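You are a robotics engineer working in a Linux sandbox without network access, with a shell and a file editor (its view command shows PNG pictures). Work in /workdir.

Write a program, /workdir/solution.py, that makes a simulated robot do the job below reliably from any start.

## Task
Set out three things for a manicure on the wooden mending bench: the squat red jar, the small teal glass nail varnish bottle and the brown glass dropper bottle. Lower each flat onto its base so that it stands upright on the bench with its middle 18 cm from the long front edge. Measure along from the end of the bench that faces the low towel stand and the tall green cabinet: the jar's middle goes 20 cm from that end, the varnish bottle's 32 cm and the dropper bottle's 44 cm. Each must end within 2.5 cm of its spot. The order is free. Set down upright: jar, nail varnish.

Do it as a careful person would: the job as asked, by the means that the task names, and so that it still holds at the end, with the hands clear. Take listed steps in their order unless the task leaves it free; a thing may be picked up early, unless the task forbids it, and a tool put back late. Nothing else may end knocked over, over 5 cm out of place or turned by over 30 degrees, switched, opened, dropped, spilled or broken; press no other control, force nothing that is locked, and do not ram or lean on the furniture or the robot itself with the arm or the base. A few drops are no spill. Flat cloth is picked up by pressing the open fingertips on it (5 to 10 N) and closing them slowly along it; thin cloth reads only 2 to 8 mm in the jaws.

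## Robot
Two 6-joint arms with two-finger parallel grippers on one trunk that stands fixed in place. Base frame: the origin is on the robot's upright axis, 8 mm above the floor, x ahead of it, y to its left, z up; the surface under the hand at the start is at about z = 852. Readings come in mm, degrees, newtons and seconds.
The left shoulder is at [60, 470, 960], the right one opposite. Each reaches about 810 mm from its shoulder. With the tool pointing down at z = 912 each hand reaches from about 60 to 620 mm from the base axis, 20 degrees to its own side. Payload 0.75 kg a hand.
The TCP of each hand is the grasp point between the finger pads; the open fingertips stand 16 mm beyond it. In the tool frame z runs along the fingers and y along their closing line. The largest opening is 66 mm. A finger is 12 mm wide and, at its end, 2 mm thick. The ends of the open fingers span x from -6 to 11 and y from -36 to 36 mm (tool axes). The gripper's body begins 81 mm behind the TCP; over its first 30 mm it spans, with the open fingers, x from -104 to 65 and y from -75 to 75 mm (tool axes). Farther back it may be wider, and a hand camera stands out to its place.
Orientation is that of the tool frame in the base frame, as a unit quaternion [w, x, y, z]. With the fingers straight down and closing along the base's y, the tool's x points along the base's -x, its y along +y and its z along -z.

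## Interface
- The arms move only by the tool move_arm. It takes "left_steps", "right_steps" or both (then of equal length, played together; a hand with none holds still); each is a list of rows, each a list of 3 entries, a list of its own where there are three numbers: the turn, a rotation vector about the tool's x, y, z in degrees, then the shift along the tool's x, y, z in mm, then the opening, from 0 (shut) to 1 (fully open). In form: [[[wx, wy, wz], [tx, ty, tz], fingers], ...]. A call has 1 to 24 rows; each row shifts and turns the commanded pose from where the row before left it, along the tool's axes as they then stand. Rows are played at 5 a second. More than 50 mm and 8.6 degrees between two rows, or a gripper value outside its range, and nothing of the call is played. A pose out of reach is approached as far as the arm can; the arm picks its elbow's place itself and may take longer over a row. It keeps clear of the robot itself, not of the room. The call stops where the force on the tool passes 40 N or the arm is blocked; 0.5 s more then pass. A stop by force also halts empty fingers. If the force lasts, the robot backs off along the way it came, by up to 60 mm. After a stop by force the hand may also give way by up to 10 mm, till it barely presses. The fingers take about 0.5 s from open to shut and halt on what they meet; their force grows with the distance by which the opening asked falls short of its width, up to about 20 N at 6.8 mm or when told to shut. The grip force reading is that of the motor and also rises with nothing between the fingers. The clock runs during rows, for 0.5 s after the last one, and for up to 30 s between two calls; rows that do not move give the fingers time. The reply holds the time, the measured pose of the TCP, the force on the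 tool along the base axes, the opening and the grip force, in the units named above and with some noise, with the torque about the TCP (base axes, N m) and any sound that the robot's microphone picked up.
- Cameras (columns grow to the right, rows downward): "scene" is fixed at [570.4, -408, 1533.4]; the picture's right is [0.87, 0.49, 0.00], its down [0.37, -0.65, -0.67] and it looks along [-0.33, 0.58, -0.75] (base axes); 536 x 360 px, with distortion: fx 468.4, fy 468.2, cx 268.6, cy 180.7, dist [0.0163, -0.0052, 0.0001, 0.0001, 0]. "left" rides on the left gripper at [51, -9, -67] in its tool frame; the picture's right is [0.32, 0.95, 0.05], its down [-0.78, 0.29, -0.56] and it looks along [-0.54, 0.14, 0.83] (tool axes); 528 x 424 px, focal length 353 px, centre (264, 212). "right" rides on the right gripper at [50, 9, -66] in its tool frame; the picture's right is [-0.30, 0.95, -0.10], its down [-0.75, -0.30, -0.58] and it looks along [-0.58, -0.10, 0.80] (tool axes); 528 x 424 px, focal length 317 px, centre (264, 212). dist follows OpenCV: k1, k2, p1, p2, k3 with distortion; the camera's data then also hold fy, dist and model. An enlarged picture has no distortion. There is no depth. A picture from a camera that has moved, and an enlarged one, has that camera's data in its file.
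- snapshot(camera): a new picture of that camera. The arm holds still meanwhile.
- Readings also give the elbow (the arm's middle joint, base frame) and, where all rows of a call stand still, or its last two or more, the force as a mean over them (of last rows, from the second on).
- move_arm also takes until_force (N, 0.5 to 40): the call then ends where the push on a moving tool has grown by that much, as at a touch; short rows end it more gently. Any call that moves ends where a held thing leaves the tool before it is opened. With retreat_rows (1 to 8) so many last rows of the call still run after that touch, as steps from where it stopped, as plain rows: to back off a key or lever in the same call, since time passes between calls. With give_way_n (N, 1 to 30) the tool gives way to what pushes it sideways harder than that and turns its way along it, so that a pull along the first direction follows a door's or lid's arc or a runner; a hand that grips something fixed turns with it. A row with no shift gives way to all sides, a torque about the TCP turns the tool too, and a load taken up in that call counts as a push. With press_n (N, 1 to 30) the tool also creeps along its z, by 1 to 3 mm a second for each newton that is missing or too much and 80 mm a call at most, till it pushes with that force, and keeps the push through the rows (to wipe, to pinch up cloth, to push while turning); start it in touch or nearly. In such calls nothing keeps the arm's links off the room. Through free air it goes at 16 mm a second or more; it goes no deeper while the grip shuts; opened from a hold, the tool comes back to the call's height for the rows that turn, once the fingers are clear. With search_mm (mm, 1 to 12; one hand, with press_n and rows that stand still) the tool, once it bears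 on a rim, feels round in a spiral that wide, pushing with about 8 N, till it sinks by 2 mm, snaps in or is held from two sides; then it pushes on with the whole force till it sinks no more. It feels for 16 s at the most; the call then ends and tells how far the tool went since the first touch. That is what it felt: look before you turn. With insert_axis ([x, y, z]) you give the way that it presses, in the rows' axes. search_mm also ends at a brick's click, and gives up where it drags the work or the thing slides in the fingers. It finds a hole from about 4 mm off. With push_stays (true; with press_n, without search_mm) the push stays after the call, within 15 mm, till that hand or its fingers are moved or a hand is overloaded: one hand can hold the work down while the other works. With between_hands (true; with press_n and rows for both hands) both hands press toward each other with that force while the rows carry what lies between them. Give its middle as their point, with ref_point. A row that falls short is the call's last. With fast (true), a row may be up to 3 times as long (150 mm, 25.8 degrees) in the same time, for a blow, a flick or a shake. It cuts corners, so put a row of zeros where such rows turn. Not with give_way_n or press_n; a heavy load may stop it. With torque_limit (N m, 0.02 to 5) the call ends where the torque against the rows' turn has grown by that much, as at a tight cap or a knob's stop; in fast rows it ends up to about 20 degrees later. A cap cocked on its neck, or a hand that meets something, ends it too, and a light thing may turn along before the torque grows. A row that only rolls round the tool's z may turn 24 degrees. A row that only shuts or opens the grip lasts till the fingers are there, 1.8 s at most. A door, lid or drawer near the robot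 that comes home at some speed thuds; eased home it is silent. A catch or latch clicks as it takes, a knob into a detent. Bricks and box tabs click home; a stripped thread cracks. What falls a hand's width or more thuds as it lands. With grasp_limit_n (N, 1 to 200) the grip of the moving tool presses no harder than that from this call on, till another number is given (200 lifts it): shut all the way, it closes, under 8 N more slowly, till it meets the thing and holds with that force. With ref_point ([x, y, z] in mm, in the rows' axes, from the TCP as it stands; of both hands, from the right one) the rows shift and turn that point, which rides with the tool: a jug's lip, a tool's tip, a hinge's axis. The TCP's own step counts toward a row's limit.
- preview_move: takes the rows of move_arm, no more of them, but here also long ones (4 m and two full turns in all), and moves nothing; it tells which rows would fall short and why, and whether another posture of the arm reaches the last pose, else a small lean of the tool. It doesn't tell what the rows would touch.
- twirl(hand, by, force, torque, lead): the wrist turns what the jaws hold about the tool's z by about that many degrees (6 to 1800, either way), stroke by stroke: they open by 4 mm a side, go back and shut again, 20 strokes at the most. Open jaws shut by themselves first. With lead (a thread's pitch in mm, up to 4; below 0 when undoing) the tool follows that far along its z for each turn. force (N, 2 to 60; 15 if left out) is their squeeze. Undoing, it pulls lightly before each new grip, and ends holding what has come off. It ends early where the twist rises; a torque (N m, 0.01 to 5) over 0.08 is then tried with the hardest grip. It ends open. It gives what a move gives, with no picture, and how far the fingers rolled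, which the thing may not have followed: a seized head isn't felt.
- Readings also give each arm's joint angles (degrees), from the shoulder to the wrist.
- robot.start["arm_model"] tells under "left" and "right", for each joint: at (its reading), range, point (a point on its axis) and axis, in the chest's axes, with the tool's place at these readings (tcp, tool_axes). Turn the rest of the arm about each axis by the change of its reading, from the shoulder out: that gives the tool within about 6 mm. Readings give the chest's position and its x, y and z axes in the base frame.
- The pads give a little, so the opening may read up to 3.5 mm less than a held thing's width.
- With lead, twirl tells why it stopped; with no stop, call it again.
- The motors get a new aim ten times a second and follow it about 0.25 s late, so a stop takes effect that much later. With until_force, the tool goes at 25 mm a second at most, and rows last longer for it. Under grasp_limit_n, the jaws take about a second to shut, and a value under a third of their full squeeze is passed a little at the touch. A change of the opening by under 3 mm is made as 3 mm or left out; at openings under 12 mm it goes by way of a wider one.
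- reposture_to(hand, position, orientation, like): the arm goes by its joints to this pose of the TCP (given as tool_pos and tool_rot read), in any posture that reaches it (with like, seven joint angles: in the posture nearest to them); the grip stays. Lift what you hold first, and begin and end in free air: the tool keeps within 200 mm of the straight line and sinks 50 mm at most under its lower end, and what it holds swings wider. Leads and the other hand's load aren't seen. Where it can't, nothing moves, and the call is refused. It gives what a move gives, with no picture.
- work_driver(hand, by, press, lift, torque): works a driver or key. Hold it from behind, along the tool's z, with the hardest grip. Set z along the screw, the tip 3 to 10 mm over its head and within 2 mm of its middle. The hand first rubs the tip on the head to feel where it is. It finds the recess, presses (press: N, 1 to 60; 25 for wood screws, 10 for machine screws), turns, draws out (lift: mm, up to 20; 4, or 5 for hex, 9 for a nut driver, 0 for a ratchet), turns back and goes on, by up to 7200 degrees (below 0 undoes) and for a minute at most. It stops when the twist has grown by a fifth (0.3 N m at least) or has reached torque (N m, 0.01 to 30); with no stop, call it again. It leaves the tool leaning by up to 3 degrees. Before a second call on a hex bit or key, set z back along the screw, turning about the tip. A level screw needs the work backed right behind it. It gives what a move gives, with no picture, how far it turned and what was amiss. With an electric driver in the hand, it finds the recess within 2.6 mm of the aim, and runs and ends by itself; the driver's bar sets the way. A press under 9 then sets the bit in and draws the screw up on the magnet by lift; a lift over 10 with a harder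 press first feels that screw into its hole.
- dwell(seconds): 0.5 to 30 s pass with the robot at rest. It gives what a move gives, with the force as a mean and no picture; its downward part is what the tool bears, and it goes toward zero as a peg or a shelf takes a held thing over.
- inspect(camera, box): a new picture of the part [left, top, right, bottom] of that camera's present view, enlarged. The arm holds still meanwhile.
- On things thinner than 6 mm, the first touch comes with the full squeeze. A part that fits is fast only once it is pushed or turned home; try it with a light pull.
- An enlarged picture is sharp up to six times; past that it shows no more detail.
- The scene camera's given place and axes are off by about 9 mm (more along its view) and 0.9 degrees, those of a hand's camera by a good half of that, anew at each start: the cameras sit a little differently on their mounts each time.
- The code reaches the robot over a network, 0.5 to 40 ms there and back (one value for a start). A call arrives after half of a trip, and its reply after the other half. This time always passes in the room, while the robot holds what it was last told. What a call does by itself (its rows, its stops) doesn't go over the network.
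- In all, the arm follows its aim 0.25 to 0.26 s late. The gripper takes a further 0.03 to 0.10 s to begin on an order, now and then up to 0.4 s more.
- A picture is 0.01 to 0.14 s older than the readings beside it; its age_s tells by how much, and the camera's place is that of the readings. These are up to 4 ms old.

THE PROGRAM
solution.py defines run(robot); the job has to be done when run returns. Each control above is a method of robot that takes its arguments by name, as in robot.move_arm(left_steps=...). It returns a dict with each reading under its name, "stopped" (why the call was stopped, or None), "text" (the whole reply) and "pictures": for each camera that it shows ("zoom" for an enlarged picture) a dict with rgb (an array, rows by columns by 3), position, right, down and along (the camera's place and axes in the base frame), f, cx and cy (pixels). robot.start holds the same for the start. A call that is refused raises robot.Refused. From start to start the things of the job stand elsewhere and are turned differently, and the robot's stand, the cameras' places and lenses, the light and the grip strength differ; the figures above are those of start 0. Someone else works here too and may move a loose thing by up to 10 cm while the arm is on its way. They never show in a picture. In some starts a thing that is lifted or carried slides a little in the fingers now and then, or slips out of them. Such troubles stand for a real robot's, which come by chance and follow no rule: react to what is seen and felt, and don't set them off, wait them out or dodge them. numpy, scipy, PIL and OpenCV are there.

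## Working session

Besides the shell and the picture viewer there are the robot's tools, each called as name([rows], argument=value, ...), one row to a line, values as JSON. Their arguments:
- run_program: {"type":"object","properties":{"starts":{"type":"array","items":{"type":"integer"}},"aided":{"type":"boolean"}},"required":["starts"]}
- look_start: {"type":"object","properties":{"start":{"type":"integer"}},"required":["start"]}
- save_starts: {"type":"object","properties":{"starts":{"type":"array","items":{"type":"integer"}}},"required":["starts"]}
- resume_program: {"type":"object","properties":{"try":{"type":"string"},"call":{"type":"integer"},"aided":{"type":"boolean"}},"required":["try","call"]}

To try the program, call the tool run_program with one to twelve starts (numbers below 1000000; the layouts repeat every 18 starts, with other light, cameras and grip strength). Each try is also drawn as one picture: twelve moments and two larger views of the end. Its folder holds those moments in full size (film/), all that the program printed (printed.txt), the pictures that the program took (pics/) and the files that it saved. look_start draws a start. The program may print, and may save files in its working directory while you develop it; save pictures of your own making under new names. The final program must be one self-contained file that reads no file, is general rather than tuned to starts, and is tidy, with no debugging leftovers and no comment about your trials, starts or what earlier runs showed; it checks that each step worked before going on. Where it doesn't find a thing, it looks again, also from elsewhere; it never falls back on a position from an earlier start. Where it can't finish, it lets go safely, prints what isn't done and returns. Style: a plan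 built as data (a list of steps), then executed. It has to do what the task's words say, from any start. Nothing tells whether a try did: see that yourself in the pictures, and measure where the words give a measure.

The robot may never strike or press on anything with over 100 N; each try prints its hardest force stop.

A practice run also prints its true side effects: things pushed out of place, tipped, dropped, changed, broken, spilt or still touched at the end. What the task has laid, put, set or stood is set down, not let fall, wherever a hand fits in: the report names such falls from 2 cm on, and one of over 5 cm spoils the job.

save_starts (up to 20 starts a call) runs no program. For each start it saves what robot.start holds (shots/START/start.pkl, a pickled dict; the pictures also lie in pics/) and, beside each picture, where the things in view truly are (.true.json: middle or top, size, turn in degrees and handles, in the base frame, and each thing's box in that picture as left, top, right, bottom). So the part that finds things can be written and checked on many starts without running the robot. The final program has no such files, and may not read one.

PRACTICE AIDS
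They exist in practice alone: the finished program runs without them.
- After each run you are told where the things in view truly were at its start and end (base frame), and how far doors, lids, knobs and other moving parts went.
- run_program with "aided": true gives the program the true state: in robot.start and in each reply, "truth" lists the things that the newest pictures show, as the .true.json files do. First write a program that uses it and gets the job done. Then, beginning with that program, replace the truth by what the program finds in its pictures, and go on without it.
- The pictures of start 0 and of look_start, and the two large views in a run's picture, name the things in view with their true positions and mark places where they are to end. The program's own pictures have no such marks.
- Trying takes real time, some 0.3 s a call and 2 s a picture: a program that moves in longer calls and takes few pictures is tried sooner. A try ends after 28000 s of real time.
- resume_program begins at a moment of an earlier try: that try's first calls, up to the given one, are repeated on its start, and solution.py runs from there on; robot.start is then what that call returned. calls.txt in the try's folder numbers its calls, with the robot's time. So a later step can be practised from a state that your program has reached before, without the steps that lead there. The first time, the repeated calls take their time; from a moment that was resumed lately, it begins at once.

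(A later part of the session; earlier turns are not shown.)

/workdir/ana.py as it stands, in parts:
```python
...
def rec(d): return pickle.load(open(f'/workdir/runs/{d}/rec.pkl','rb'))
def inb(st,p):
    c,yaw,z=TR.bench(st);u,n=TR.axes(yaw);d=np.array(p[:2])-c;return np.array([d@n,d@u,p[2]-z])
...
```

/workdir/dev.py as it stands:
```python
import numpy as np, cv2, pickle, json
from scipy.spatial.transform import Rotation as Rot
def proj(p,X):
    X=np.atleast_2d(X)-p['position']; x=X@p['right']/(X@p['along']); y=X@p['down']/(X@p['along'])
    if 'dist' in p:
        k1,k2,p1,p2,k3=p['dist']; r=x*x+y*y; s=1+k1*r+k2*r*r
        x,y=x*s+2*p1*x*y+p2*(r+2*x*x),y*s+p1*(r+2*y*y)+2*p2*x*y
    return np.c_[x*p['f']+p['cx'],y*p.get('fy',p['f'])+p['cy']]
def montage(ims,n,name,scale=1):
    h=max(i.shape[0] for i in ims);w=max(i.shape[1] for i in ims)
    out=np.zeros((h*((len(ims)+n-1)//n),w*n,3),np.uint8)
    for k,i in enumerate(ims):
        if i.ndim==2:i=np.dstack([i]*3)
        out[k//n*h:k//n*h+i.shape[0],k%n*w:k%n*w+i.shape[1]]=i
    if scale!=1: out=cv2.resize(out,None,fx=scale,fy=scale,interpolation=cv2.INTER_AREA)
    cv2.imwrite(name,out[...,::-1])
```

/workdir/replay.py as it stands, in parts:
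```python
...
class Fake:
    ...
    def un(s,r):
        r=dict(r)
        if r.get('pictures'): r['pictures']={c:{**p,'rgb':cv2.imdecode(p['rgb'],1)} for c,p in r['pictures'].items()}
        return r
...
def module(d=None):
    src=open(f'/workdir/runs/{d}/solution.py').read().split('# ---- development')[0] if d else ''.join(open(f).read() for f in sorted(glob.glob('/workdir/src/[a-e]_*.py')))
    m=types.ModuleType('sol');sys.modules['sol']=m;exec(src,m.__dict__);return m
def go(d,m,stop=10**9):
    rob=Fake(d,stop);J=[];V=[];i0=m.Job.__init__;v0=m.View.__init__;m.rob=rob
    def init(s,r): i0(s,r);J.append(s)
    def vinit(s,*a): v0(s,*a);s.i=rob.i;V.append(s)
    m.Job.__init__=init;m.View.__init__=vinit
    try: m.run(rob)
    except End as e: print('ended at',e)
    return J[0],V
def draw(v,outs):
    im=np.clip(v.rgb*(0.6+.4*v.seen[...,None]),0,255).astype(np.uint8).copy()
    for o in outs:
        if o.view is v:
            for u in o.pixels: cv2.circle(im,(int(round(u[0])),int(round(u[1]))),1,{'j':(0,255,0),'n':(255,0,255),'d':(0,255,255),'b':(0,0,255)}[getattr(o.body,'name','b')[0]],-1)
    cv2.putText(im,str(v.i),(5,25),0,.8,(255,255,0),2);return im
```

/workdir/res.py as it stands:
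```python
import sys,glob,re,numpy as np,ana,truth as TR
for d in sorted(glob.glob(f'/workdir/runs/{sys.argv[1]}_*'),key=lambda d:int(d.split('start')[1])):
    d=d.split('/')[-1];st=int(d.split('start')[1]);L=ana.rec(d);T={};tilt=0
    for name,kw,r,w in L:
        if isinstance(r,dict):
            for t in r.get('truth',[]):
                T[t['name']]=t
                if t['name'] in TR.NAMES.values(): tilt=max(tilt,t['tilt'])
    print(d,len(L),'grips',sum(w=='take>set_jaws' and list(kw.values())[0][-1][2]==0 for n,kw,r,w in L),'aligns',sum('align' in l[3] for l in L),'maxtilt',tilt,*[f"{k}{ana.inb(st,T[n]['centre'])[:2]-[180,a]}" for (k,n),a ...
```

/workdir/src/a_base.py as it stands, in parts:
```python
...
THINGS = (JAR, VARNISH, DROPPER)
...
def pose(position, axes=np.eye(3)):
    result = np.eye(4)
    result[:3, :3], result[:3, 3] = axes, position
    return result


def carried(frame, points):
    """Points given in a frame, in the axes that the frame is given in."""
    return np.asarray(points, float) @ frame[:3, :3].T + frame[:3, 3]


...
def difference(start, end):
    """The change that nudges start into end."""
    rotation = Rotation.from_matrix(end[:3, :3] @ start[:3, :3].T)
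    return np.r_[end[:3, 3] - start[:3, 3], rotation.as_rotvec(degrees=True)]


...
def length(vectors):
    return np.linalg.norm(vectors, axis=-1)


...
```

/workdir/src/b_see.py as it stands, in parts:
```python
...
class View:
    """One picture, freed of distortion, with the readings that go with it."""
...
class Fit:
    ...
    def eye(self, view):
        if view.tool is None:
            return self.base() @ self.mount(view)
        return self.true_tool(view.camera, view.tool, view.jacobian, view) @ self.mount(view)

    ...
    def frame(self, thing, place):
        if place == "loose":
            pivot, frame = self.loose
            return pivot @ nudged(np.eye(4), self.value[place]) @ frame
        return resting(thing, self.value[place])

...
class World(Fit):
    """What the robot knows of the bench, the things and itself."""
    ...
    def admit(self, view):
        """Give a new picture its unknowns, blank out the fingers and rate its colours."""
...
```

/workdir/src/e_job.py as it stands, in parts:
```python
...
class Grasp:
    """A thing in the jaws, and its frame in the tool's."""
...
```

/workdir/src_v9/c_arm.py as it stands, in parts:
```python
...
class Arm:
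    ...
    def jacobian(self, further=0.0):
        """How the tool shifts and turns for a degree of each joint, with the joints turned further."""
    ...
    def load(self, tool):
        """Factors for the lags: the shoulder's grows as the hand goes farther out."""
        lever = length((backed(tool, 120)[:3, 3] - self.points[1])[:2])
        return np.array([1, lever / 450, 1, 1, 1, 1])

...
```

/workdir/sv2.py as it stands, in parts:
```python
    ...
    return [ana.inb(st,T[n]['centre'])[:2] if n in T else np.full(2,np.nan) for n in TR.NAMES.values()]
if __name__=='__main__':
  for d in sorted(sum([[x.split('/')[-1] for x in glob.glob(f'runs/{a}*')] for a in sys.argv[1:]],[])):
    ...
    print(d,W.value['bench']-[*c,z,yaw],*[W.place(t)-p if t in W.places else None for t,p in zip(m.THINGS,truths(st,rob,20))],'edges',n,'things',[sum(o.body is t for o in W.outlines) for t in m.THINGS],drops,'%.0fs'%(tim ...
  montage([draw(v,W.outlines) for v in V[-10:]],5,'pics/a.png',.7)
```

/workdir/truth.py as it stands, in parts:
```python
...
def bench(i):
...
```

run_program(starts=[28,30,31,52,26,18,19,20], aided=true)

```text
start 28: the program ran to its end; ended at 228 s after 198 calls; force stops 0; side effects: none; picture: runs/010_start28/film.png
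truly, at the start (base frame, mm): face scrub jar middle [289.0, 114.0, 890.0], turned -44.0 degrees; nail varnish middle [409.0, 223.0, 892.0], turned -179.0 degrees; dropper bottle middle [369.0, -48.0, 903.0], turned 25.0 degrees; folded glasses middle [590.0, 187.0, 878.0], turned -84.0 degrees; lint roller middle [606.0, 347.0, 883.0], turned -169.0 degrees; battery middle [576.0, -73.0, 864.0], turned -79.0 degrees; battery middle [577.0, -148.0, 864.0], turned -74.0 degrees; bangle middle [599.0, 36.0, 863.0], turned -139.0 degrees; sewing tape measure middle [550.0, 472.0, 865.0], turned -119.0 degrees; battery middle [616.0, -72.0, 864.0], turned -89.0 degrees; battery middle [617.0, -147.0, 864.0], turned -84.0 degrees; ultrasonic cleaner button middle [728.0, 110.0, 887.0], slid to -0.0 (shut 0.0, open 3.0)
truly, at the end (base frame, mm): face scrub jar middle [418.0, -149.0, 890.0], turned -44.0 degrees; mending bench top [515.0, 805.0, 858.0], turned -89.0 degrees; nail varnish middle [419.0, -26.0, 892.0], turned -179.0 degrees; dropper bottle middle [414.0, 95.0, 903.0], turned 24.0 degrees; sewing tape measure middle [550.0, 472.0, 865.0], turned -119.0 degrees; lint roller middle [606.0, 347.0, 883.0], turned -169.0 degrees; thread spool middle [520.0, 595.0, 882.0], turned -179.0 degrees; thread spool middle [519.0, 635.0, 882.0], turned -179.0 degrees; empty bobbin middle [580.0, 602.0, 863.0], turned -179.0 degrees; folded glasses middle [590.0, 187.0, 878.0], turned -84.0 degrees
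truly, parts that move: ultrasonic cleaner button slides from 0 (shut) to 3 (open) mm: -0 at the start, -0 to -0 on the way, -0 at the end; battery test button slides from 0 (shut) to 3 (open) mm: -0 at the start, -0 to -0 on the way, -0 at the end; top right bench drawer slides from 0 (shut) to 408 (open) mm: 0 at the start, 0 to 0 on the way, 0 at the end; battery tester front contact spring slides from 0 (shut) to 4 (open) mm: -0 at the start, -0 to -0 on the way, -0 at the end; battery charger front contact spring slides from 0 (shut) to 4 (open) mm: -0 at the start, -0 to -0 on the way, -0 at the end; label print button slides from 0 (shut) to 3 (open) mm: -0 at the start, -0 to -0 on the way, -0 at the end
calls 199 cpu 49

start 30: the program ran to its end; ended at 211 s after 178 calls; force stops 0; side effects: none; picture: runs/010_start30/film.png
truly, at the start (base frame, mm): face scrub jar middle [441.0, -25.0, 897.0], turned -161.0 degrees; nail varnish middle [424.0, 112.0, 901.0], turned -33.0 degrees; dropper bottle middle [279.0, -135.0, 914.0], turned 1.0 degrees; battery middle [548.0, -156.0, 874.0], turned -80.0 degrees; battery middle [555.0, -81.0, 874.0], turned -85.0 degrees; battery middle [588.0, -159.0, 874.0], turned -90.0 degrees; battery middle [595.0, -85.0, 874.0], turned -95.0 degrees; bangle middle [556.0, 49.0, 874.0], turned 175.0 degrees; folded glasses middle [597.0, 176.0, 888.0], turned -90.0 degrees; battery test button middle [663.0, -251.0, 891.0], slid to -0.0 (shut 0.0, open 3.0); battery tester middle [693.0, -254.0, 883.0], turned -95.0 degrees; lint roller middle [631.0, 334.0, 893.0], turned -175.0 degrees
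truly, at the end (base frame, mm): face scrub jar middle [394.0, -137.0, 897.0], turned -167.0 degrees; nail varnish middle [404.0, -21.0, 901.0], turned -34.0 degrees; dropper bottle middle [413.0, 108.0, 914.0], turned 2.0 degrees; lint roller middle [631.0, 334.0, 893.0], turned -175.0 degrees; sewing tape measure middle [590.0, 464.0, 875.0], turned -125.0 degrees; battery middle [548.0, -156.0, 874.0], turned -80.0 degrees; battery test button middle [663.0, -251.0, 891.0], slid to -0.0 (shut 0.0, open 3.0); folded glasses middle [597.0, 176.0, 888.0], turned -90.0 degrees; battery middle [588.0, -159.0, 874.0], turned -90.0 degrees
truly, parts that move: battery test button slides from 0 (shut) to 3 (open) mm: -0 at the start, -0 to -0 on the way, -0 at the end; battery tester front contact spring slides from 0 (shut) to 4 (open) mm: -0 at the start, -0 to -0 on the way, -0 at the end; top right bench drawer slides from 0 (shut) to 408 (open) mm: 0 at the start, 0 to 0 on the way, 0 at the end; battery charger front contact spring slides from 0 (shut) to 4 (open) mm: -0 at the start, -0 to -0 on the way, -0 at the end; ultrasonic cleaner button slides from 0 (shut) to 3 (open) mm: -0 at the start, -0 to -0 on the way, -0 at the end; battery charger middle contact spring slides from 0 (shut) to 4 (open) mm: -0 at the start, -0 to -0 on the way, -0 at the end; second right bench drawer slides from 0 (shut) to 408 (open) mm: 0 at the start, 0 to 0 on the way, 0 at the end
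calls 179 cpu 41

start 31: the program ran to its end; ended at 246 s after 214 calls; force stops 0; side effects: none; picture: runs/010_start31/film.png
truly, at the start (base frame, mm): face scrub jar middle [317.0, 145.0, 882.0], turned 105.0 degrees; nail varnish middle [545.0, 213.0, 889.0], turned 178.0 degrees; dropper bottle middle [313.0, -32.0, 896.0], turned -8.0 degrees; battery middle [577.0, -105.0, 857.0], turned -86.0 degrees; battery middle [568.0, -180.0, 857.0], turned -81.0 degrees; bangle middle [581.0, 25.0, 856.0], turned 174.0 degrees; folded glasses middle [625.0, 151.0, 871.0], turned -91.0 degrees; battery middle [616.0, -110.0, 857.0], turned -96.0 degrees; battery middle [608.0, -184.0, 857.0], turned -91.0 degrees; lint roller middle [663.0, 308.0, 876.0], turned -176.0 degrees
truly, at the end (base frame, mm): face scrub jar middle [415.0, -159.0, 882.0], turned 104.0 degrees; mending bench top [634.0, 774.0, 850.0], turned -96.0 degrees; nail varnish middle [428.0, -37.0, 889.0], turned 178.0 degrees; dropper bottle middle [439.0, 85.0, 896.0], turned -7.0 degrees; thread spool middle [611.0, 565.0, 875.0], turned 174.0 degrees; sewing tape measure middle [624.0, 439.0, 858.0], turned -126.0 degrees; lint roller middle [663.0, 308.0, 876.0], turned -176.0 degrees; thread spool middle [615.0, 605.0, 875.0], turned 174.0 degrees; battery middle [568.0, -180.0, 857.0], turned -81.0 degrees; battery test button middle [680.0, -278.0, 874.0], slid to -0.0 (shut 0.0, open 3.0)
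truly, parts that move: battery test button slides from 0 (shut) to 3 (open) mm: -0 at the start, -0 to -0 on the way, -0 at the end; top right bench drawer slides from 0 (shut) to 408 (open) mm: 0 at the start, 0 to 0 on the way, 0 at the end; second right bench drawer slides from 0 (shut) to 408 (open) mm: 0 at the start, 0 to 0 on the way, 0 at the end; ultrasonic cleaner button slides from 0 (shut) to 3 (open) mm: -0 at the start, -0 to -0 on the way, -0 at the end; label print button slides from 0 (shut) to 3 (open) mm: -0 at the start, -0 to -0 on the way, -0 at the end; label printer switch turns from -10 (shut) to 10 (open) degrees: -10 at the start, -10 to -10 on the way, -10 at the end; label text dial turns from 0 (shut) to 180 (open) degrees: 0 at the start, 0 to 0 on the way, 0 at the end; battery tester front contact spring slides from 0 (shut) to 4 (open) mm: -0 at the start, -0 to -0 on the way, -0 at the end
calls 215 cpu 49

start 52: the program ran to its end; ended at 232 s after 193 calls; force stops 0; side effects: none; picture: runs/010_start52/film.png
truly, at the start (base frame, mm): face scrub jar middle [466.0, 39.0, 887.0], turned 62.0 degrees; nail varnish middle [341.0, 223.0, 894.0], turned -79.0 degrees; dropper bottle middle [417.0, -86.0, 902.0], turned 157.0 degrees; folded glasses middle [600.0, 168.0, 877.0], turned -86.0 degrees; lint roller middle [622.0, 328.0, 882.0], turned -171.0 degrees; battery middle [576.0, -92.0, 863.0], turned -81.0 degrees; battery middle [575.0, -167.0, 863.0], turned -76.0 degrees; bangle middle [635.0, 39.0, 862.0], turned 153.0 degrees; battery middle [616.0, -92.0, 863.0], turned -91.0 degrees; battery middle [615.0, -167.0, 863.0], turned -86.0 degrees
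truly, at the end (base frame, mm): face scrub jar middle [419.0, -161.0, 887.0], turned 61.0 degrees; nail varnish middle [416.0, -34.0, 894.0], turned -79.0 degrees; dropper bottle middle [415.0, 88.0, 902.0], turned 158.0 degrees; sewing tape measure middle [571.0, 454.0, 864.0], turned -121.0 degrees; lint roller middle [622.0, 328.0, 882.0], turned -171.0 degrees; battery middle [575.0, -167.0, 863.0], turned -76.0 degrees; folded glasses middle [600.0, 168.0, 877.0], turned -86.0 degrees
truly, parts that move: battery test button slides from 0 (shut) to 3 (open) mm: -0 at the start, -0 to -0 on the way, -0 at the end; ultrasonic cleaner button slides from 0 (shut) to 3 (open) mm: -0 at the start, -0 to -0 on the way, -0 at the end; top right bench drawer slides from 0 (shut) to 408 (open) mm: 0 at the start, 0 to 0 on the way, 0 at the end; battery tester front contact spring slides from 0 (shut) to 4 (open) mm: -0 at the start, -0 to -0 on the way, -0 at the end; second right bench drawer slides from 0 (shut) to 408 (open) mm: 0 at the start, 0 to 0 on the way, 0 at the end; battery charger front contact spring slides from 0 (shut) to 4 (open) mm: -0 at the start, -0 to -0 on the way, -0 at the end
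calls 194 cpu 50

start 26: the program ran to its end; ended at 229 s after 190 calls; force stops 0; side effects: none; picture: runs/010_start26/film.png
truly, at the start (base frame, mm): face scrub jar middle [362.0, 14.0, 883.0], turned 13.0 degrees; nail varnish middle [463.0, 174.0, 892.0], turned 50.0 degrees; dropper bottle middle [278.0, -160.0, 899.0], turned 107.0 degrees; battery middle [560.0, -54.0, 860.0], turned -79.0 degrees; battery middle [562.0, -129.0, 860.0], turned -74.0 degrees; bangle middle [547.0, 75.0, 859.0], turned -179.0 degrees; battery middle [600.0, -53.0, 860.0], turned -89.0 degrees; battery middle [602.0, -128.0, 860.0], turned -84.0 degrees; folded glasses middle [574.0, 206.0, 874.0], turned -84.0 degrees; lint roller middle [590.0, 367.0, 879.0], turned -169.0 degrees
truly, at the end (base frame, mm): face scrub jar middle [404.0, -127.0, 883.0], turned 14.0 degrees; nail varnish middle [400.0, -11.0, 892.0], turned 51.0 degrees; dropper bottle middle [398.0, 114.0, 899.0], turned 107.0 degrees; lint roller middle [590.0, 367.0, 879.0], turned -169.0 degrees; sewing tape measure middle [534.0, 491.0, 861.0], turned -119.0 degrees; folded glasses middle [574.0, 206.0, 874.0], turned -84.0 degrees
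truly, parts that move: ultrasonic cleaner button slides from 0 (shut) to 3 (open) mm: -0 at the start, -0 to -0 on the way, -0 at the end; battery test button slides from 0 (shut) to 3 (open) mm: -0 at the start, -0 to -0 on the way, -0 at the end; battery tester front contact spring slides from 0 (shut) to 4 (open) mm: -0 at the start, -0 to -0 on the way, -0 at the end; top right bench drawer slides from 0 (shut) to 408 (open) mm: 0 at the start, 0 to 0 on the way, 0 at the end; label print button slides from 0 (shut) to 3 (open) mm: -0 at the start, -0 to -0 on the way, -0 at the end; label printer switch turns from -10 (shut) to 10 (open) degrees: -10 at the start, -10 to -10 on the way, -10 at the end; battery charger front contact spring slides from 0 (shut) to 4 (open) mm: -0 at the start, -0 to -0 on the way, -0 at the end; second right bench drawer slides from 0 (shut) to 408 (open) mm: 0 at the start, 0 to 0 on the way, 0 at the end
calls 191 cpu 50

start 18: the program ran to its end; ended at 616 s after 486 calls; force stops 0; side effects: none; picture: runs/010_start18/film.png
truly, at the start (base frame, mm): face scrub jar middle [432.0, 153.0, 885.0], turned 11.0 degrees; nail varnish middle [498.0, 129.0, 889.0], turned -76.0 degrees; dropper bottle middle [360.0, -167.0, 897.0], turned 121.0 degrees; folded glasses middle [593.0, 217.0, 872.0], turned -80.0 degrees; lint roller middle [598.0, 378.0, 877.0], turned -165.0 degrees; battery middle [602.0, -119.0, 858.0], turned -70.0 degrees; battery middle [596.0, -44.0, 858.0], turned -75.0 degrees; bangle middle [592.0, 51.0, 857.0], turned 148.0 degrees; battery middle [642.0, -115.0, 858.0], turned -80.0 degrees; battery middle [635.0, -41.0, 858.0], turned -85.0 degrees; ultrasonic cleaner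 button middle [736.0, 149.0, 881.0], slid to -0.0 (shut 0.0, open 3.0); battery test button middle [731.0, -193.0, 875.0], slid to -0.0 (shut 0.0, open 3.0)
truly, at the end (base frame, mm): face scrub jar middle [444.0, -125.0, 885.0], turned 1.0 degrees; nail varnish middle [435.0, -6.0, 889.0], turned -76.0 degrees; dropper bottle middle [422.0, 111.0, 897.0], turned 121.0 degrees; lint roller middle [598.0, 378.0, 877.0], turned -165.0 degrees; sewing tape measure middle [535.0, 498.0, 859.0], turned -115.0 degrees; folded glasses middle [593.0, 217.0, 872.0], turned -80.0 degrees
truly, parts that move: ultrasonic cleaner button slides from 0 (shut) to 3 (open) mm: -0 at the start, -0 to -0 on the way, -0 at the end; battery test button slides from 0 (shut) to 3 (open) mm: -0 at the start, -0 to -0 on the way, -0 at the end; top right bench drawer slides from 0 (shut) to 408 (open) mm: 0 at the start, 0 to 0 on the way, 0 at the end; battery charger front contact spring slides from 0 (shut) to 4 (open) mm: -0 at the start, -0 to -0 on the way, -0 at the end; second right bench drawer slides from 0 (shut) to 408 (open) mm: 0 at the start, 0 to 0 on the way, 0 at the end; battery tester front contact spring slides from 0 (shut) to 4 (open) mm: -0 at the start, -0 to -0 on the way, -0 at the end; label print button slides from 0 (shut) to 3 (open) mm: -0 at the start, -0 to -0 on the way, -0 at the end; battery charger middle contact spring slides from 0 (shut) to 4 (open) mm: -0 at the start, -0 to -0 on the way, -0 at the end
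lift: the jar has slid too far in the jaws
let_go: the right arm stopped: out of reach
approach: the jar is not where it was
let_go: the jar is not where it was
lift: the dropper bottle has slid too far in the jaws
lift: the dropper bottle has slid too far in the jaws
lower: the bench is not felt
calls 487 cpu 151

start 19: the program ran to its end; ended at 297 s after 247 calls; force stops 0; side effects: none; picture: runs/010_start19/film.png
truly, at the start (base frame, mm): face scrub jar middle [351.0, -90.0, 899.0], turned -176.0 degrees; nail varnish middle [357.0, 248.0, 903.0], turned -60.0 degrees; dropper bottle middle [268.0, -113.0, 914.0], turned 160.0 degrees; bangle middle [559.0, 3.0, 874.0], turned 178.0 degrees; folded glasses middle [593.0, 132.0, 889.0], turned -87.0 degrees; battery middle [565.0, -127.0, 874.0], turned -82.0 degrees; battery middle [563.0, -202.0, 874.0], turned -77.0 degrees; battery middle [605.0, -128.0, 874.0], turned -92.0 degrees; lint roller middle [618.0, 292.0, 894.0], turned -172.0 degrees; battery middle [603.0, -203.0, 874.0], turned -87.0 degrees
truly, at the end (base frame, mm): face scrub jar middle [403.0, -193.0, 899.0], turned -176.0 degrees; nail varnish middle [408.0, -70.0, 903.0], turned -61.0 degrees; dropper bottle middle [412.0, 48.0, 914.0], turned 159.0 degrees; sewing tape measure middle [569.0, 419.0, 875.0], turned -122.0 degrees; lint roller middle [618.0, 292.0, 894.0], turned -172.0 degrees; battery middle [563.0, -202.0, 874.0], turned -77.0 degrees; battery middle [603.0, -203.0, 874.0], turned -87.0 degrees; battery test button middle [682.0, -291.0, 891.0], slid to -0.0 (shut 0.0, open 3.0)
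truly, parts that move: battery test button slides from 0 (shut) to 3 (open) mm: -0 at the start, -0 to -0 on the way, -0 at the end; battery tester front contact spring slides from 0 (shut) to 4 (open) mm: -0 at the start, -0 to -0 on the way, -0 at the end; top right bench drawer slides from 0 (shut) to 408 (open) mm: 0 at the start, 0 to 0 on the way, 0 at the end; ultrasonic cleaner button slides from 0 (shut) to 3 (open) mm: -0 at the start, -0 to -0 on the way, -0 at the end; second right bench drawer slides from 0 (shut) to 408 (open) mm: 0 at the start, 0 to 0 on the way, 0 at the end; battery charger front contact spring slides from 0 (shut) to 4 (open) mm: -0 at the start, -0 to -0 on the way, -0 at the end
calls 248 cpu 71

start 20: the program ran to its end; ended at 231 s after 191 calls; force stops 0; side effects: none; picture: runs/010_start20/film.png
truly, at the start (base frame, mm): face scrub jar middle [410.0, 60.0, 895.0], turned -165.0 degrees; nail varnish middle [336.0, 298.0, 899.0], turned 125.0 degrees; dropper bottle middle [302.0, -25.0, 909.0], turned -106.0 degrees; bangle middle [525.0, 16.0, 869.0], turned -180.0 degrees; battery middle [536.0, -114.0, 870.0], turned -80.0 degrees; folded glasses middle [554.0, 146.0, 884.0], turned -85.0 degrees; lint roller middle [572.0, 306.0, 889.0], turned -170.0 degrees; battery middle [537.0, -189.0, 870.0], turned -75.0 degrees; battery middle [576.0, -114.0, 870.0], turned -90.0 degrees; battery middle [577.0, -189.0, 870.0], turned -85.0 degrees; sewing tape measure middle [519.0, 431.0, 871.0], turned -120.0 degrees
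truly, at the end (base frame, mm): face scrub jar middle [380.0, -181.0, 895.0], turned -166.0 degrees; nail varnish middle [377.0, -66.0, 899.0], turned 125.0 degrees; dropper bottle middle [376.0, 56.0, 909.0], turned -106.0 degrees; sewing tape measure middle [519.0, 431.0, 871.0], turned -120.0 degrees; lint roller middle [572.0, 306.0, 889.0], turned -170.0 degrees; battery middle [537.0, -189.0, 870.0], turned -75.0 degrees; battery test button middle [659.0, -273.0, 887.0], slid to -0.0 (shut 0.0, open 3.0); battery middle [577.0, -189.0, 870.0], turned -85.0 degrees; folded glasses middle [554.0, 146.0, 884.0], turned -85.0 degrees
truly, parts that move: battery test button slides from 0 (shut) to 3 (open) mm: -0 at the start, -0 to -0 on the way, -0 at the end; ultrasonic cleaner button slides from 0 (shut) to 3 (open) mm: -0 at the start, -0 to -0 on the way, -0 at the end; battery tester front contact spring slides from 0 (shut) to 4 (open) mm: -0 at the start, -0 to -0 on the way, -0 at the end; top right bench drawer slides from 0 (shut) to 408 (open) mm: 0 at the start, 0 to 0 on the way, 0 at the end; sewing machine run switch turns from -10 (shut) to 10 (open) degrees: -10 at the start, -10 to -10 on the way, -10 at the end; sewing machine handwheel turns from 0 (shut) to 360 (open) degrees: 0 at the start, 0 to 0 on the way, 0 at the end; bobbin winder slides from 0 (shut) to 14 (open) mm: 0 at the start, 0 to 0 on the way, 0 at the end; second right bench drawer slides from 0 (shut) to 408 (open) mm: 0 at the start, 0 to 0 on the way, 0 at the end
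calls 192 cpu 59
```

```bash
cd /workdir && python res.py 010; cat > tr.py <<'E'
# compact trace of the held phases
import sys,ana,numpy as np,truth as TR
d=sys.argv[1];st=int(d.split('start')[1]);a,b=map(int,sys.argv[2:4]);who=sys.argv[4]
for i,(name,kw,r,w) in enumerate(ana.rec(d)):
    if not a<=i<b or name=='start': continue
    if isinstance(r,str): print(i,w,r);continue
    if name=='snapshot':
        if 'survey' not in w: print(i,'  snap',kw['camera'][0],*[f"{ana.inb(st,[*t['centre'][:2],t['foot_top_z'][0]]).round().astype(int)}t{t['tilt']}" for t in r.get('truth',[]) if t['name']==TR.NAMES[who]])
    elif 'survey' not in w:
        h=kw.get('hand') or list(kw)[0][:-6]
        print(i,w.replace('attempt>','')[:16],h[0],ana.inb(st,r[h+'_tool_pos']).round().astype(int),'fz',round(r[h+'_contact_force'][2]),'w',r[h+'_gripper_width'],round(r[h+'_finger_force']),r['stopped'] or '','OOR'*('out of reach' in r['text']))
E
python - <<'E'
import ana
L=ana.rec('010_start18');p=None
for i,l in enumerate(L):
    w=l[3].replace('attempt>','').split('>')[0]
    if w!=p: print(i,w,end='; ');p=w
E
echo; python tr.py 010_start18 30 75 jar
```

```text
010_start18 487 grips 0 aligns 2 maxtilt 22 jar[1.9 2.8] varnish[3.4 2.1] dropper[ 0.8 -0.2]
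010_start19 248 grips 0 aligns 1 maxtilt 14 jar[-0.1 -1. ] varnish[1.2 2.1] dropper[1.6 0.2]
010_start20 192 grips 0 aligns 0 maxtilt 4 jar[3.2 4.7] varnish[ 1.3 -0.3] dropper[1.4 1.7]
010_start26 191 grips 0 aligns 3 maxtilt 22 jar[2.2 0.8] varnish[ 1.  -3.1] dropper[2.  1.9]
010_start28 199 grips 0 aligns 0 maxtilt 4 jar[ 0.7 -1.6] varnish[4.4 1.3] dropper[2.1 2.4]
010_start30 179 grips 0 aligns 1 maxtilt 19 jar[4.6 0.4] varnish[ 4.6 -3.2] dropper[2.5 6.1]
010_start31 215 grips 0 aligns 2 maxtilt 11 jar[ 5.4 -1.3] varnish[4.8 1.3] dropper[2.3 3.8]
010_start52 194 grips 0 aligns 5 maxtilt 20 jar[ 4. -2.] varnish[-0.9  5. ] dropper[-3.6  7. ]
0 ; 1 survey; 20 approach; 34 grip; 36 lift; 40 carry; 49 lower; 57 let_go; 63 rest; 68 approach; 83 grip; 85 lift; 87 lower; 98 let_go; 102 rest; 107 survey; 126 approach; 139 let_go; 145 rest; 149 survey; 168 approach; 184 grip; 186 lift; 190 carry; 196 lower; 203 let_go; 209 rest; 213 approach; 227 grip; 229 lift; 233 carry; 239 lower; 246 let_go; 253 rest; 257 approach; 271 grip; 273 lift; 277 carry; 283 lower; 290 let_go; 297 rest; 301 approach; 317 grip; 319 lift; 321 lower; 326 let_go; 331 rest; 336 survey; 355 approach; 372 grip; 374 lift; 376 lower; 391 let_go; 397 rest; 402 survey; 421 approach; 437 grip; 439 lift; 443 carry; 449 lower; 457 let_go; 464 rest; 468 survey; 
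30 approach>move>gl l [191 487  76] fz 7 w 66.0 0  
31   snap l [194 481   0]t0
32 approach>move>gl l [195 483  52] fz 6 w 66.0 0  
33   snap l [194 481   0]t0
34 grip>set_jaws l [196 483  51] fz 7 w 52.9 33  
35   snap l [194 481   0]t0
36 lift>move>glide l [197 483  73] fz -11 w 52.9 32  
37   snap l [195 481  22]t0
38   snap s [195 481  22]t0
39   snap r [195 481  22]t0
40 carry>move>glide l [178 456  71] fz -5 w 52.9 33  
41 carry>move>glide l [159 429  71] fz -1 w 52.9 33  
42   snap l [159 427  20]t0
43 carry>move>glide l [142 403  70] fz -4 w 52.9 32  
44 carry>move>glide l [124 375  72] fz -4 w 52.9 33  
45   snap l [123 372  20]t0
46 carry>move>glide l [107 347  71] fz -5 w 52.9 33  
47 carry>move>glide l [ 88 323  72] fz -6 w 52.9 33  
48   snap l [ 87 319  20]t0
49 lower>move>glide l [ 88 321  59] fz 5 w 52.9 33  
50 lower l [ 88 321  56] fz 5 w 52.9 32  
51 lower l [ 88 321  54] fz 6 w 52.9 33  
52 lower l [ 88 321  52] fz 5 w 52.9 33  
53 lower l [ 88 321  51] fz 11 w 52.9 32  
54 lower l [ 89 321  51] fz 14 w 52.9 32  
55 lower l [ 89 321  51] fz 16 w 52.9 33  
56 lower l [ 89 321  51] fz 2 w 52.9 32  
57 let_go>set_jaws l [ 87 321  50] fz 3 w 66.0 0  
58 let_go>move>glid l [ 84 324  81] fz -9 w 66.0 0  
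59 let_go>move>glid l [ 79 329 108] fz -10 w 66.0 0  
60 let_go>move>glid l [ 76 333 136] fz -10 w 66.0 0  
61 let_go>move>glid l [ 71 339 165] fz -10 w 66.0 0  
62   snap l [ 87 317   0]t0
63 rest>move>glide l [ 87 407 195] fz 7 w 66.0 0  
64 rest>move>glide l [ 99 480 221] fz 5 w 66.0 0  
65 rest>move>glide l [113 550 248] fz 6 w 66.0 0  
66 rest>swing l [162 759 315] fz -10 w 66.0 0  
67 rest>set_jaws l [163 760 315] fz -10 w 66.0 0  
68 approach>set_jaw r [ 88 -84 320] fz 8 w 66.0 0  
69 approach>move>gl r [ 88  11 282] fz 8 w 66.0 0  
70 approach>move>gl r [ 89 103 245] fz -10 w 66.0 0  
71 approach>move>gl r [ 90 197 208] fz -8 w 66.0 0  
72 approach>move>gl r [ 92 291 170] fz -1 w 66.0 0  
73 approach>move>gl r [ 92 289 172] fz 6 w 66.0 0  
74   snap r [ 87 317   0]t0
```

```bash
cd /workdir && python tr.py 010_start18 81 107 jar; python tr.py 010_start18 130 140 jar;  python tr.py 010_start18 316 331 dropper; python tr.py 010_start18 371 397 dropper; python - <<'E'
import ana,truth as TR,glob
for d in sorted(glob.glob('runs/010*')):
    d=d[5:];st=int(d[9:]);s=''
    for i,(n,kw,r,w) in enumerate(ana.rec(d)):
        if n=='snapshot':
            for t in r.get('truth',[]):
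                if t['name'] in TR.NAMES.values() and t['tilt']>3: s+=f" {i}:{w.replace('attempt>','')[:3]}:{t['name'][0]} z{t['foot_top_z'][0]-TR.bench(st)[2]:.0f} t{t['tilt']};"
    print(st,s)
E
```

```text
81 approach>move>gl r [ 87 314  55] fz 7 w 66.0 0  
82   snap r [ 87 317   0]t0
83 grip>set_jaws r [ 87 314  54] fz 13 w 52.9 33  
84   snap r [ 87 317   0]t0
85 lift>move>glide r [ 86 314  74] fz -12 w 52.9 33  
86   snap r [ 87 317  20]t0
87 lower>move>glide r [ 83 324  70] fz -5 w 52.9 32  
88 lower>move>glide r [ 80 334  66] fz -6 w 52.9 32  
89 lower r [ 81 335  65] fz 5 w 52.9 33  
90 lower r [ 81 335  63] fz 6 w 52.9 33  
91 lower r [ 80 335  60] fz 2 w 52.9 32  
92 lower r [ 81 335  59] fz 5 w 52.9 32  
93 lower r [ 81 335  56] fz 14 w 52.9 33  
94 lower r [ 81 335  56] fz 15 w 52.7 33  
95 lower r [ 81 335  56] fz 17 w 52.7 33  
96 lower r [ 81 335  56] fz 17 w 52.7 32  
97 lower r [ 81 335  56] fz -2 w 52.9 32  
98 let_go>set_jaws r [ 81 335  56] fz 4 w 66.0 0  
99 let_go>move>glid r [ 79 340  83] fz -8 w 66.0 0  
100 let_go>move>glid r [ 78 344 111] fz -5 w 66.0 0  
101 let_go>move>glid r [ 78 344 122] fz 0 w 66.0 0  OOR
102 rest>move>glide r [ 82 278 134] fz 5 w 66.0 0  
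103 rest>move>glide r [ 77 199 198] fz 6 w 66.0 0  
104 rest>move>glide r [ 77 127 232] fz 2 w 66.0 0  
105 rest>swing r [ 87 -83 315] fz -11 w 66.0 0  
106 rest>set_jaws r [ 87 -83 317] fz -11 w 66.0 0  
130 approach>move>gl r [ 92 282 169] fz -7 w 66.0 0  
131 approach>move>gl r [ 94 282 169] fz -6 w 66.0 0  
132   snap r [ 87 310   0]t0
133 approach>move>gl r [ 91 291 132] fz 6 w 66.0 0  
134   snap r [ 87 310   0]t0
135 approach>move>gl r [ 89 296 101] fz 7 w 66.0 0  
136   snap r [161 291   0]t0
137 approach>move>gl r [ 88 301  78] fz 7 w 66.0 0  
138   snap r [161 291   0]t0
139 let_go>set_jaws r [ 88 302  76] fz 6 w 66.0 0  
316   snap l [ 86 319   0]t0
317 grip>set_jaws l [ 89 318  49] fz 3 w 30.4 32  
318   snap l [ 86 319   0]t0
319 lift>move>glide l [ 91 316  72] fz -10 w 30.4 32  
320   snap l [ 88 317  24]t0
321 lower>move>glide l [ 92 314  85] fz -10 w 30.4 32  
322 lower l [ 93 314  86] fz -2 w 30.4 33  
323 lower l [ 93 313  86] fz 2 w 30.4 32  
324 lower l [ 93 312  86] fz 2 w 30.4 32  
325 lower l [ 93 314  85] fz -8 w 30.4 32  
326 let_go>set_jaws l [ 93 314  85] fz -8 w 60.3 0  
327 let_go>move>glid l [ 91 317 113] fz -9 w 60.3 0  
328 let_go>move>glid l [ 88 323 139] fz -9 w 60.3 0  
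329 let_go>move>glid l [ 84 329 164] fz -9 w 60.3 0  
330   snap l [ 89 314   0]t0
371   snap l [ 89 314   0]t0
372 grip>set_jaws l [ 93 316  48] fz 0 w 30.4 33  
373   snap l [ 90 314   0]t0
374 lift>move>glide l [ 94 315  71] fz -10 w 30.4 32  
375   snap l [ 91 313  22]t0
376 lower>move>glide l [ 98 309  77] fz -7 w 30.4 32  
377 lower l [ 99 309  77] fz 2 w 30.4 32  
378 lower l [100 308  77] fz 7 w 30.4 32  
379 lower l [ 99 308  73] fz 5 w 30.4 32  
380 lower l [100 309  71] fz 7 w 30.4 32  
381 lower l [100 308  68] fz 5 w 30.4 32  
382 lower l [100 308  66] fz 6 w 30.4 33  
383 lower l [100 308  65] fz 6 w 30.4 32  
384 lower l [100 308  62] fz 5 w 30.4 32  
385 lower l [100 308  59] fz 6 w 30.4 32  
386 lower l [100 308  56] fz 5 w 30.4 32  
387 lower l [100 308  54] fz 6 w 30.4 32  
388 lower l [100 308  52] fz 6 w 30.4 32  
389 lower l [100 308  50] fz 7 w 30.4 33  
390 lower l [100 308  50] fz 15 w 30.4 32  
391 let_go>set_jaws l [ 99 308  45] fz 4 w 60.3 0  
392 let_go>move>glid l [ 99 311  76] fz -9 w 60.3 0  
393 let_go>move>glid l [ 98 315 106] fz -9 w 60.3 0  
394 let_go>move>glid l [ 97 319 131] fz -9 w 60.3 0  
395 let_go>move>glid l [ 95 322 162] fz -11 w 60.3 0  
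396   snap l [ 94 310   0]t0
18 
19  143:car:d z28 t14;
20  45:car:f z10 t4;
26  144:car:d z34 t22;
28 
30  41:lif:f z4 t19; 42:lif:f z4 t19; 45:car:f z4 t19; 48:car:f z18 t5; 91:car:n z12 t5; 136:car:d z26 t19; 139:car:d z34 t17; 142:car:d z22 t18;
31  157:car:n z28 t4; 163:car:n z36 t11; 166:car:n z18 t8; 169:car:n z30 t8;
52  54:car:d z20 t8; 96:lif:f z8 t20; 97:lif:f z8 t20; 98:lif:f z8 t20; 101:car:f z12 t19; 146:car:n z22 t8; 152:car:n z18 t8;
```

```bash
cd /workdir && cat > h3.py <<'E'
# in-hand tracking on recorded tries: replay with the try's own program, then use present code on its state
from replay import *
import time,pickle,os
def collect(d):
    f=f'/workdir/runs/{d}/held2.pkl'
    if os.path.exists(f): return pickle.load(open(f,'rb'))
    m=module(d);out=[];s0=m.Grasp.see
    def see(g,W,v):
        s=g.arm;c=dict(i=m.rob.i,hand=s.hand,thing=g.thing.name,hold=g.taken.copy(),first=not hasattr(g,'_s'),val={(k if isinstance(k,str) else (k[0],getattr(k[1],'name',k[1]))):x.copy() for k,x in W.value.items() if k=='bench' or k[0] in('mount','swell','joints','offset','size')},tool=s.tool,opening=s.opening,jac=s.jacobian(),pose=s.pose())
        out.append(c);g._s=1
        try: s0(g,W,v)
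        finally: c['frame']=g.frame.copy()
    m.Grasp.see=see;go(d,m);pickle.dump(out,open(f,'wb'));return out
def setup(m,d,c,L):
    W=m.World();T={t.name:t for t in m.THINGS}
    for k,x in c['val'].items(): W.value[k if k=='bench' else (k[0],T.get(k[1],k[1]))]=x.copy()
    arm=types.SimpleNamespace(tool=c['tool'],opening=c['opening'],jacobian=lambda:c['jac'])
    p=L[c['i']][2]['pictures'][c['hand']];v=m.View(c['hand'],{**p,'rgb':cv2.imdecode(p['rgb'],1)},arm);v.i=c['i'];W.admit(v)
    return W,v,T[c['thing']]
def true_change(m,d,c,L,W,t):
    tr=[x for x in L[c['i']][2].get('truth',[]) if x['name']==list(TR.NAMES.values())[m.THINGS.index(t)]]
    if not tr: return np.full(3,np.nan),np.nan
    return m.carried(np.linalg.inv(c['pose']@c['hold']),ana.inb(int(d[9:]),tr[0]['centre'])),tr[0]['tilt']
if __name__=='__main__':
  ims=[]
  for d in sys.argv[1:]:
    C=collect(d);m=module();L=ana.rec(d);last=0
    for c in C:
        W,v,t=setup(m,d,c,L);p,tilt=true_change(m,d,c,L,W,t)
        if c['first']: p0=p;ref=v;last=0
        est=m.difference(np.eye(4),c['frame']@np.linalg.inv(c['hold']))[[0,2,4]]
        if abs(est).max()>1 or m.length(p-p0)>6:
            print(d[9:],c['i'],t.name[:3],'est',est,'true',(p-p0).round(),tilt,'w',c['opening'])
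            if not last: ims+=[draw(x,[])[:,90:440] for x in(ref,v)]
            last=1
  montage(ims,8,'pics/a.png',.6)
E
(python h3.py 010_start18 010_start19 010_start20 >/dev/null & python h3.py 010_start26 010_start28 010_start30 010_start31 010_start52 > /dev/null; wait); python h3.py $(cd runs; ls -d 010*)
```

```text
18 86 jar est [ -2.7   6.2 -22.1] true [ 0. -0. -0.] 0 w 52.9
18 320 dro est [ 0.  24.8 -8.7] true [ 0.  0. -0.] 0 w 30.4
18 375 dro est [-1.1 21.5 -5.6] true [-0. -0. -1.] 0 w 30.4
19 86 nai est [-2.6 -2.4  9.2] true [-0. -1.  0.] 2 w 12.8
19 92 nai est [-3.  -2.9 10.5] true [-0. -1. -0.] 2 w 12.8
19 98 nai est [-4.1 -2.6 11.4] true [-1. -1. -0.] 1 w 12.8
19 140 dro est [  6.6   8.9 -13.8] true [ 0. -0.  1.] 0 w 30.2
19 207 nai est [ 0.   6.  -0.8] true [ 0. -0.  0.] 0 w 13.9
20 40 jar est [-3.2 -7.5  4.1] true [ 0. -0. -0.] 1 w 49.3
20 45 jar est [ -0.5 -10.1   2.5] true [ 1.  0. -0.] 4 w 49.3
20 51 jar est [-1.9 -8.   1.3] true [ 0. -0.  0.] 0 w 49.3
20 54 jar est [-2.9 -7.4  2.8] true [ 0. -0. -0.] 1 w 49.3
26 136 dro est [ 1.  -6.  -0.6] true [ 0. -1. -0.] 0 w 30.4
26 141 dro est [ 12.7  12.2 -21.9] true [ 0.  0. -0.] 0 w 30.4
30 45 jar est [  4.3   8.  -14.4] true [  2.   4. -10.] 19 w 48.5
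30 48 jar est [  3.9   8.2 -14.6] true [ 2.  4. -9.] 5 w 48.5
30 88 nai est [-5.8 -6.8  4.9] true [ 0. -1. -0.] 1 w 13.9
30 91 nai est [-6.6 -6.6  5.2] true [-0. -1. -0.] 5 w 13.9
30 133 dro est [  9.   10.2 -18.5] true [-1. -0.  0.] 1 w 30.1
30 136 dro est [  8.5  11.  -17.7] true [ 1. -1.  0.] 19 w 30.1
30 139 dro est [  9.3   0.7 -17.5] true [1. 0. 0.] 17 w 30.1
30 142 dro est [-4.6 -4.7  5.9] true [0. 1. 0.] 18 w 30.1
31 50 dro est [ 0.4 12.1 -2. ] true [-1.  1. -0.] 0 w 30.3
31 154 nai est [ 3.8  5.6 -4. ] true [ 1. -0.  0.] 2 w 13.6
31 160 nai est [  6.1  15.5 -10.6] true [ 0. -1.  0.] 2 w 13.6
31 163 nai est [-2.2  2.6  8.3] true [ 0. -1.  1.] 11 w 13.6
31 166 nai est [ 5.  10.3 -7.6] true [ 1. -1.  1.] 8 w 13.6
31 169 nai est [ 2.2  6.2 -0.7] true [ 1. -0.  1.] 8 w 13.6
31 172 nai est [ 4.6  7.7 -0.7] true [2. 0. 1.] 2 w 13.6
52 51 dro est [-0.   0.  -7.3] true [-1.  1. -1.] 0 w 30.2
52 54 dro est [-0.5 -0.3 -7.5] true [-0.  0. -0.] 8 w 30.2
52 96 jar est [  4.1   2.1 -19.7] true [ 1.  5. -5.] 20 w 49.5
52 101 jar est [  3.6   1.9 -18.9] true [-0.  5. -4.] 19 w 49.5
52 104 jar est [  4.    1.5 -17.8] true [ 1.  4. -4.] 1 w 49.5
52 107 jar est [  4.2   2.  -21.7] true [ 0.  5. -4.] 2 w 49.5
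52 141 nai est [ 0.6  3.3 -7.5] true [-0. -0. -0.] 1 w 14.6
52 149 nai est [-0.2  0.2 -7.7] true [ 1.  1. -0.] 1 w 14.6
52 152 nai est [ 0.1 -0.2 -7.4] true [ 2.  0. -0.] 8 w 14.6
52 155 nai est [-0.1  0.2 -7.2] true [ 3. -0. -0.] 1 w 14.6
```

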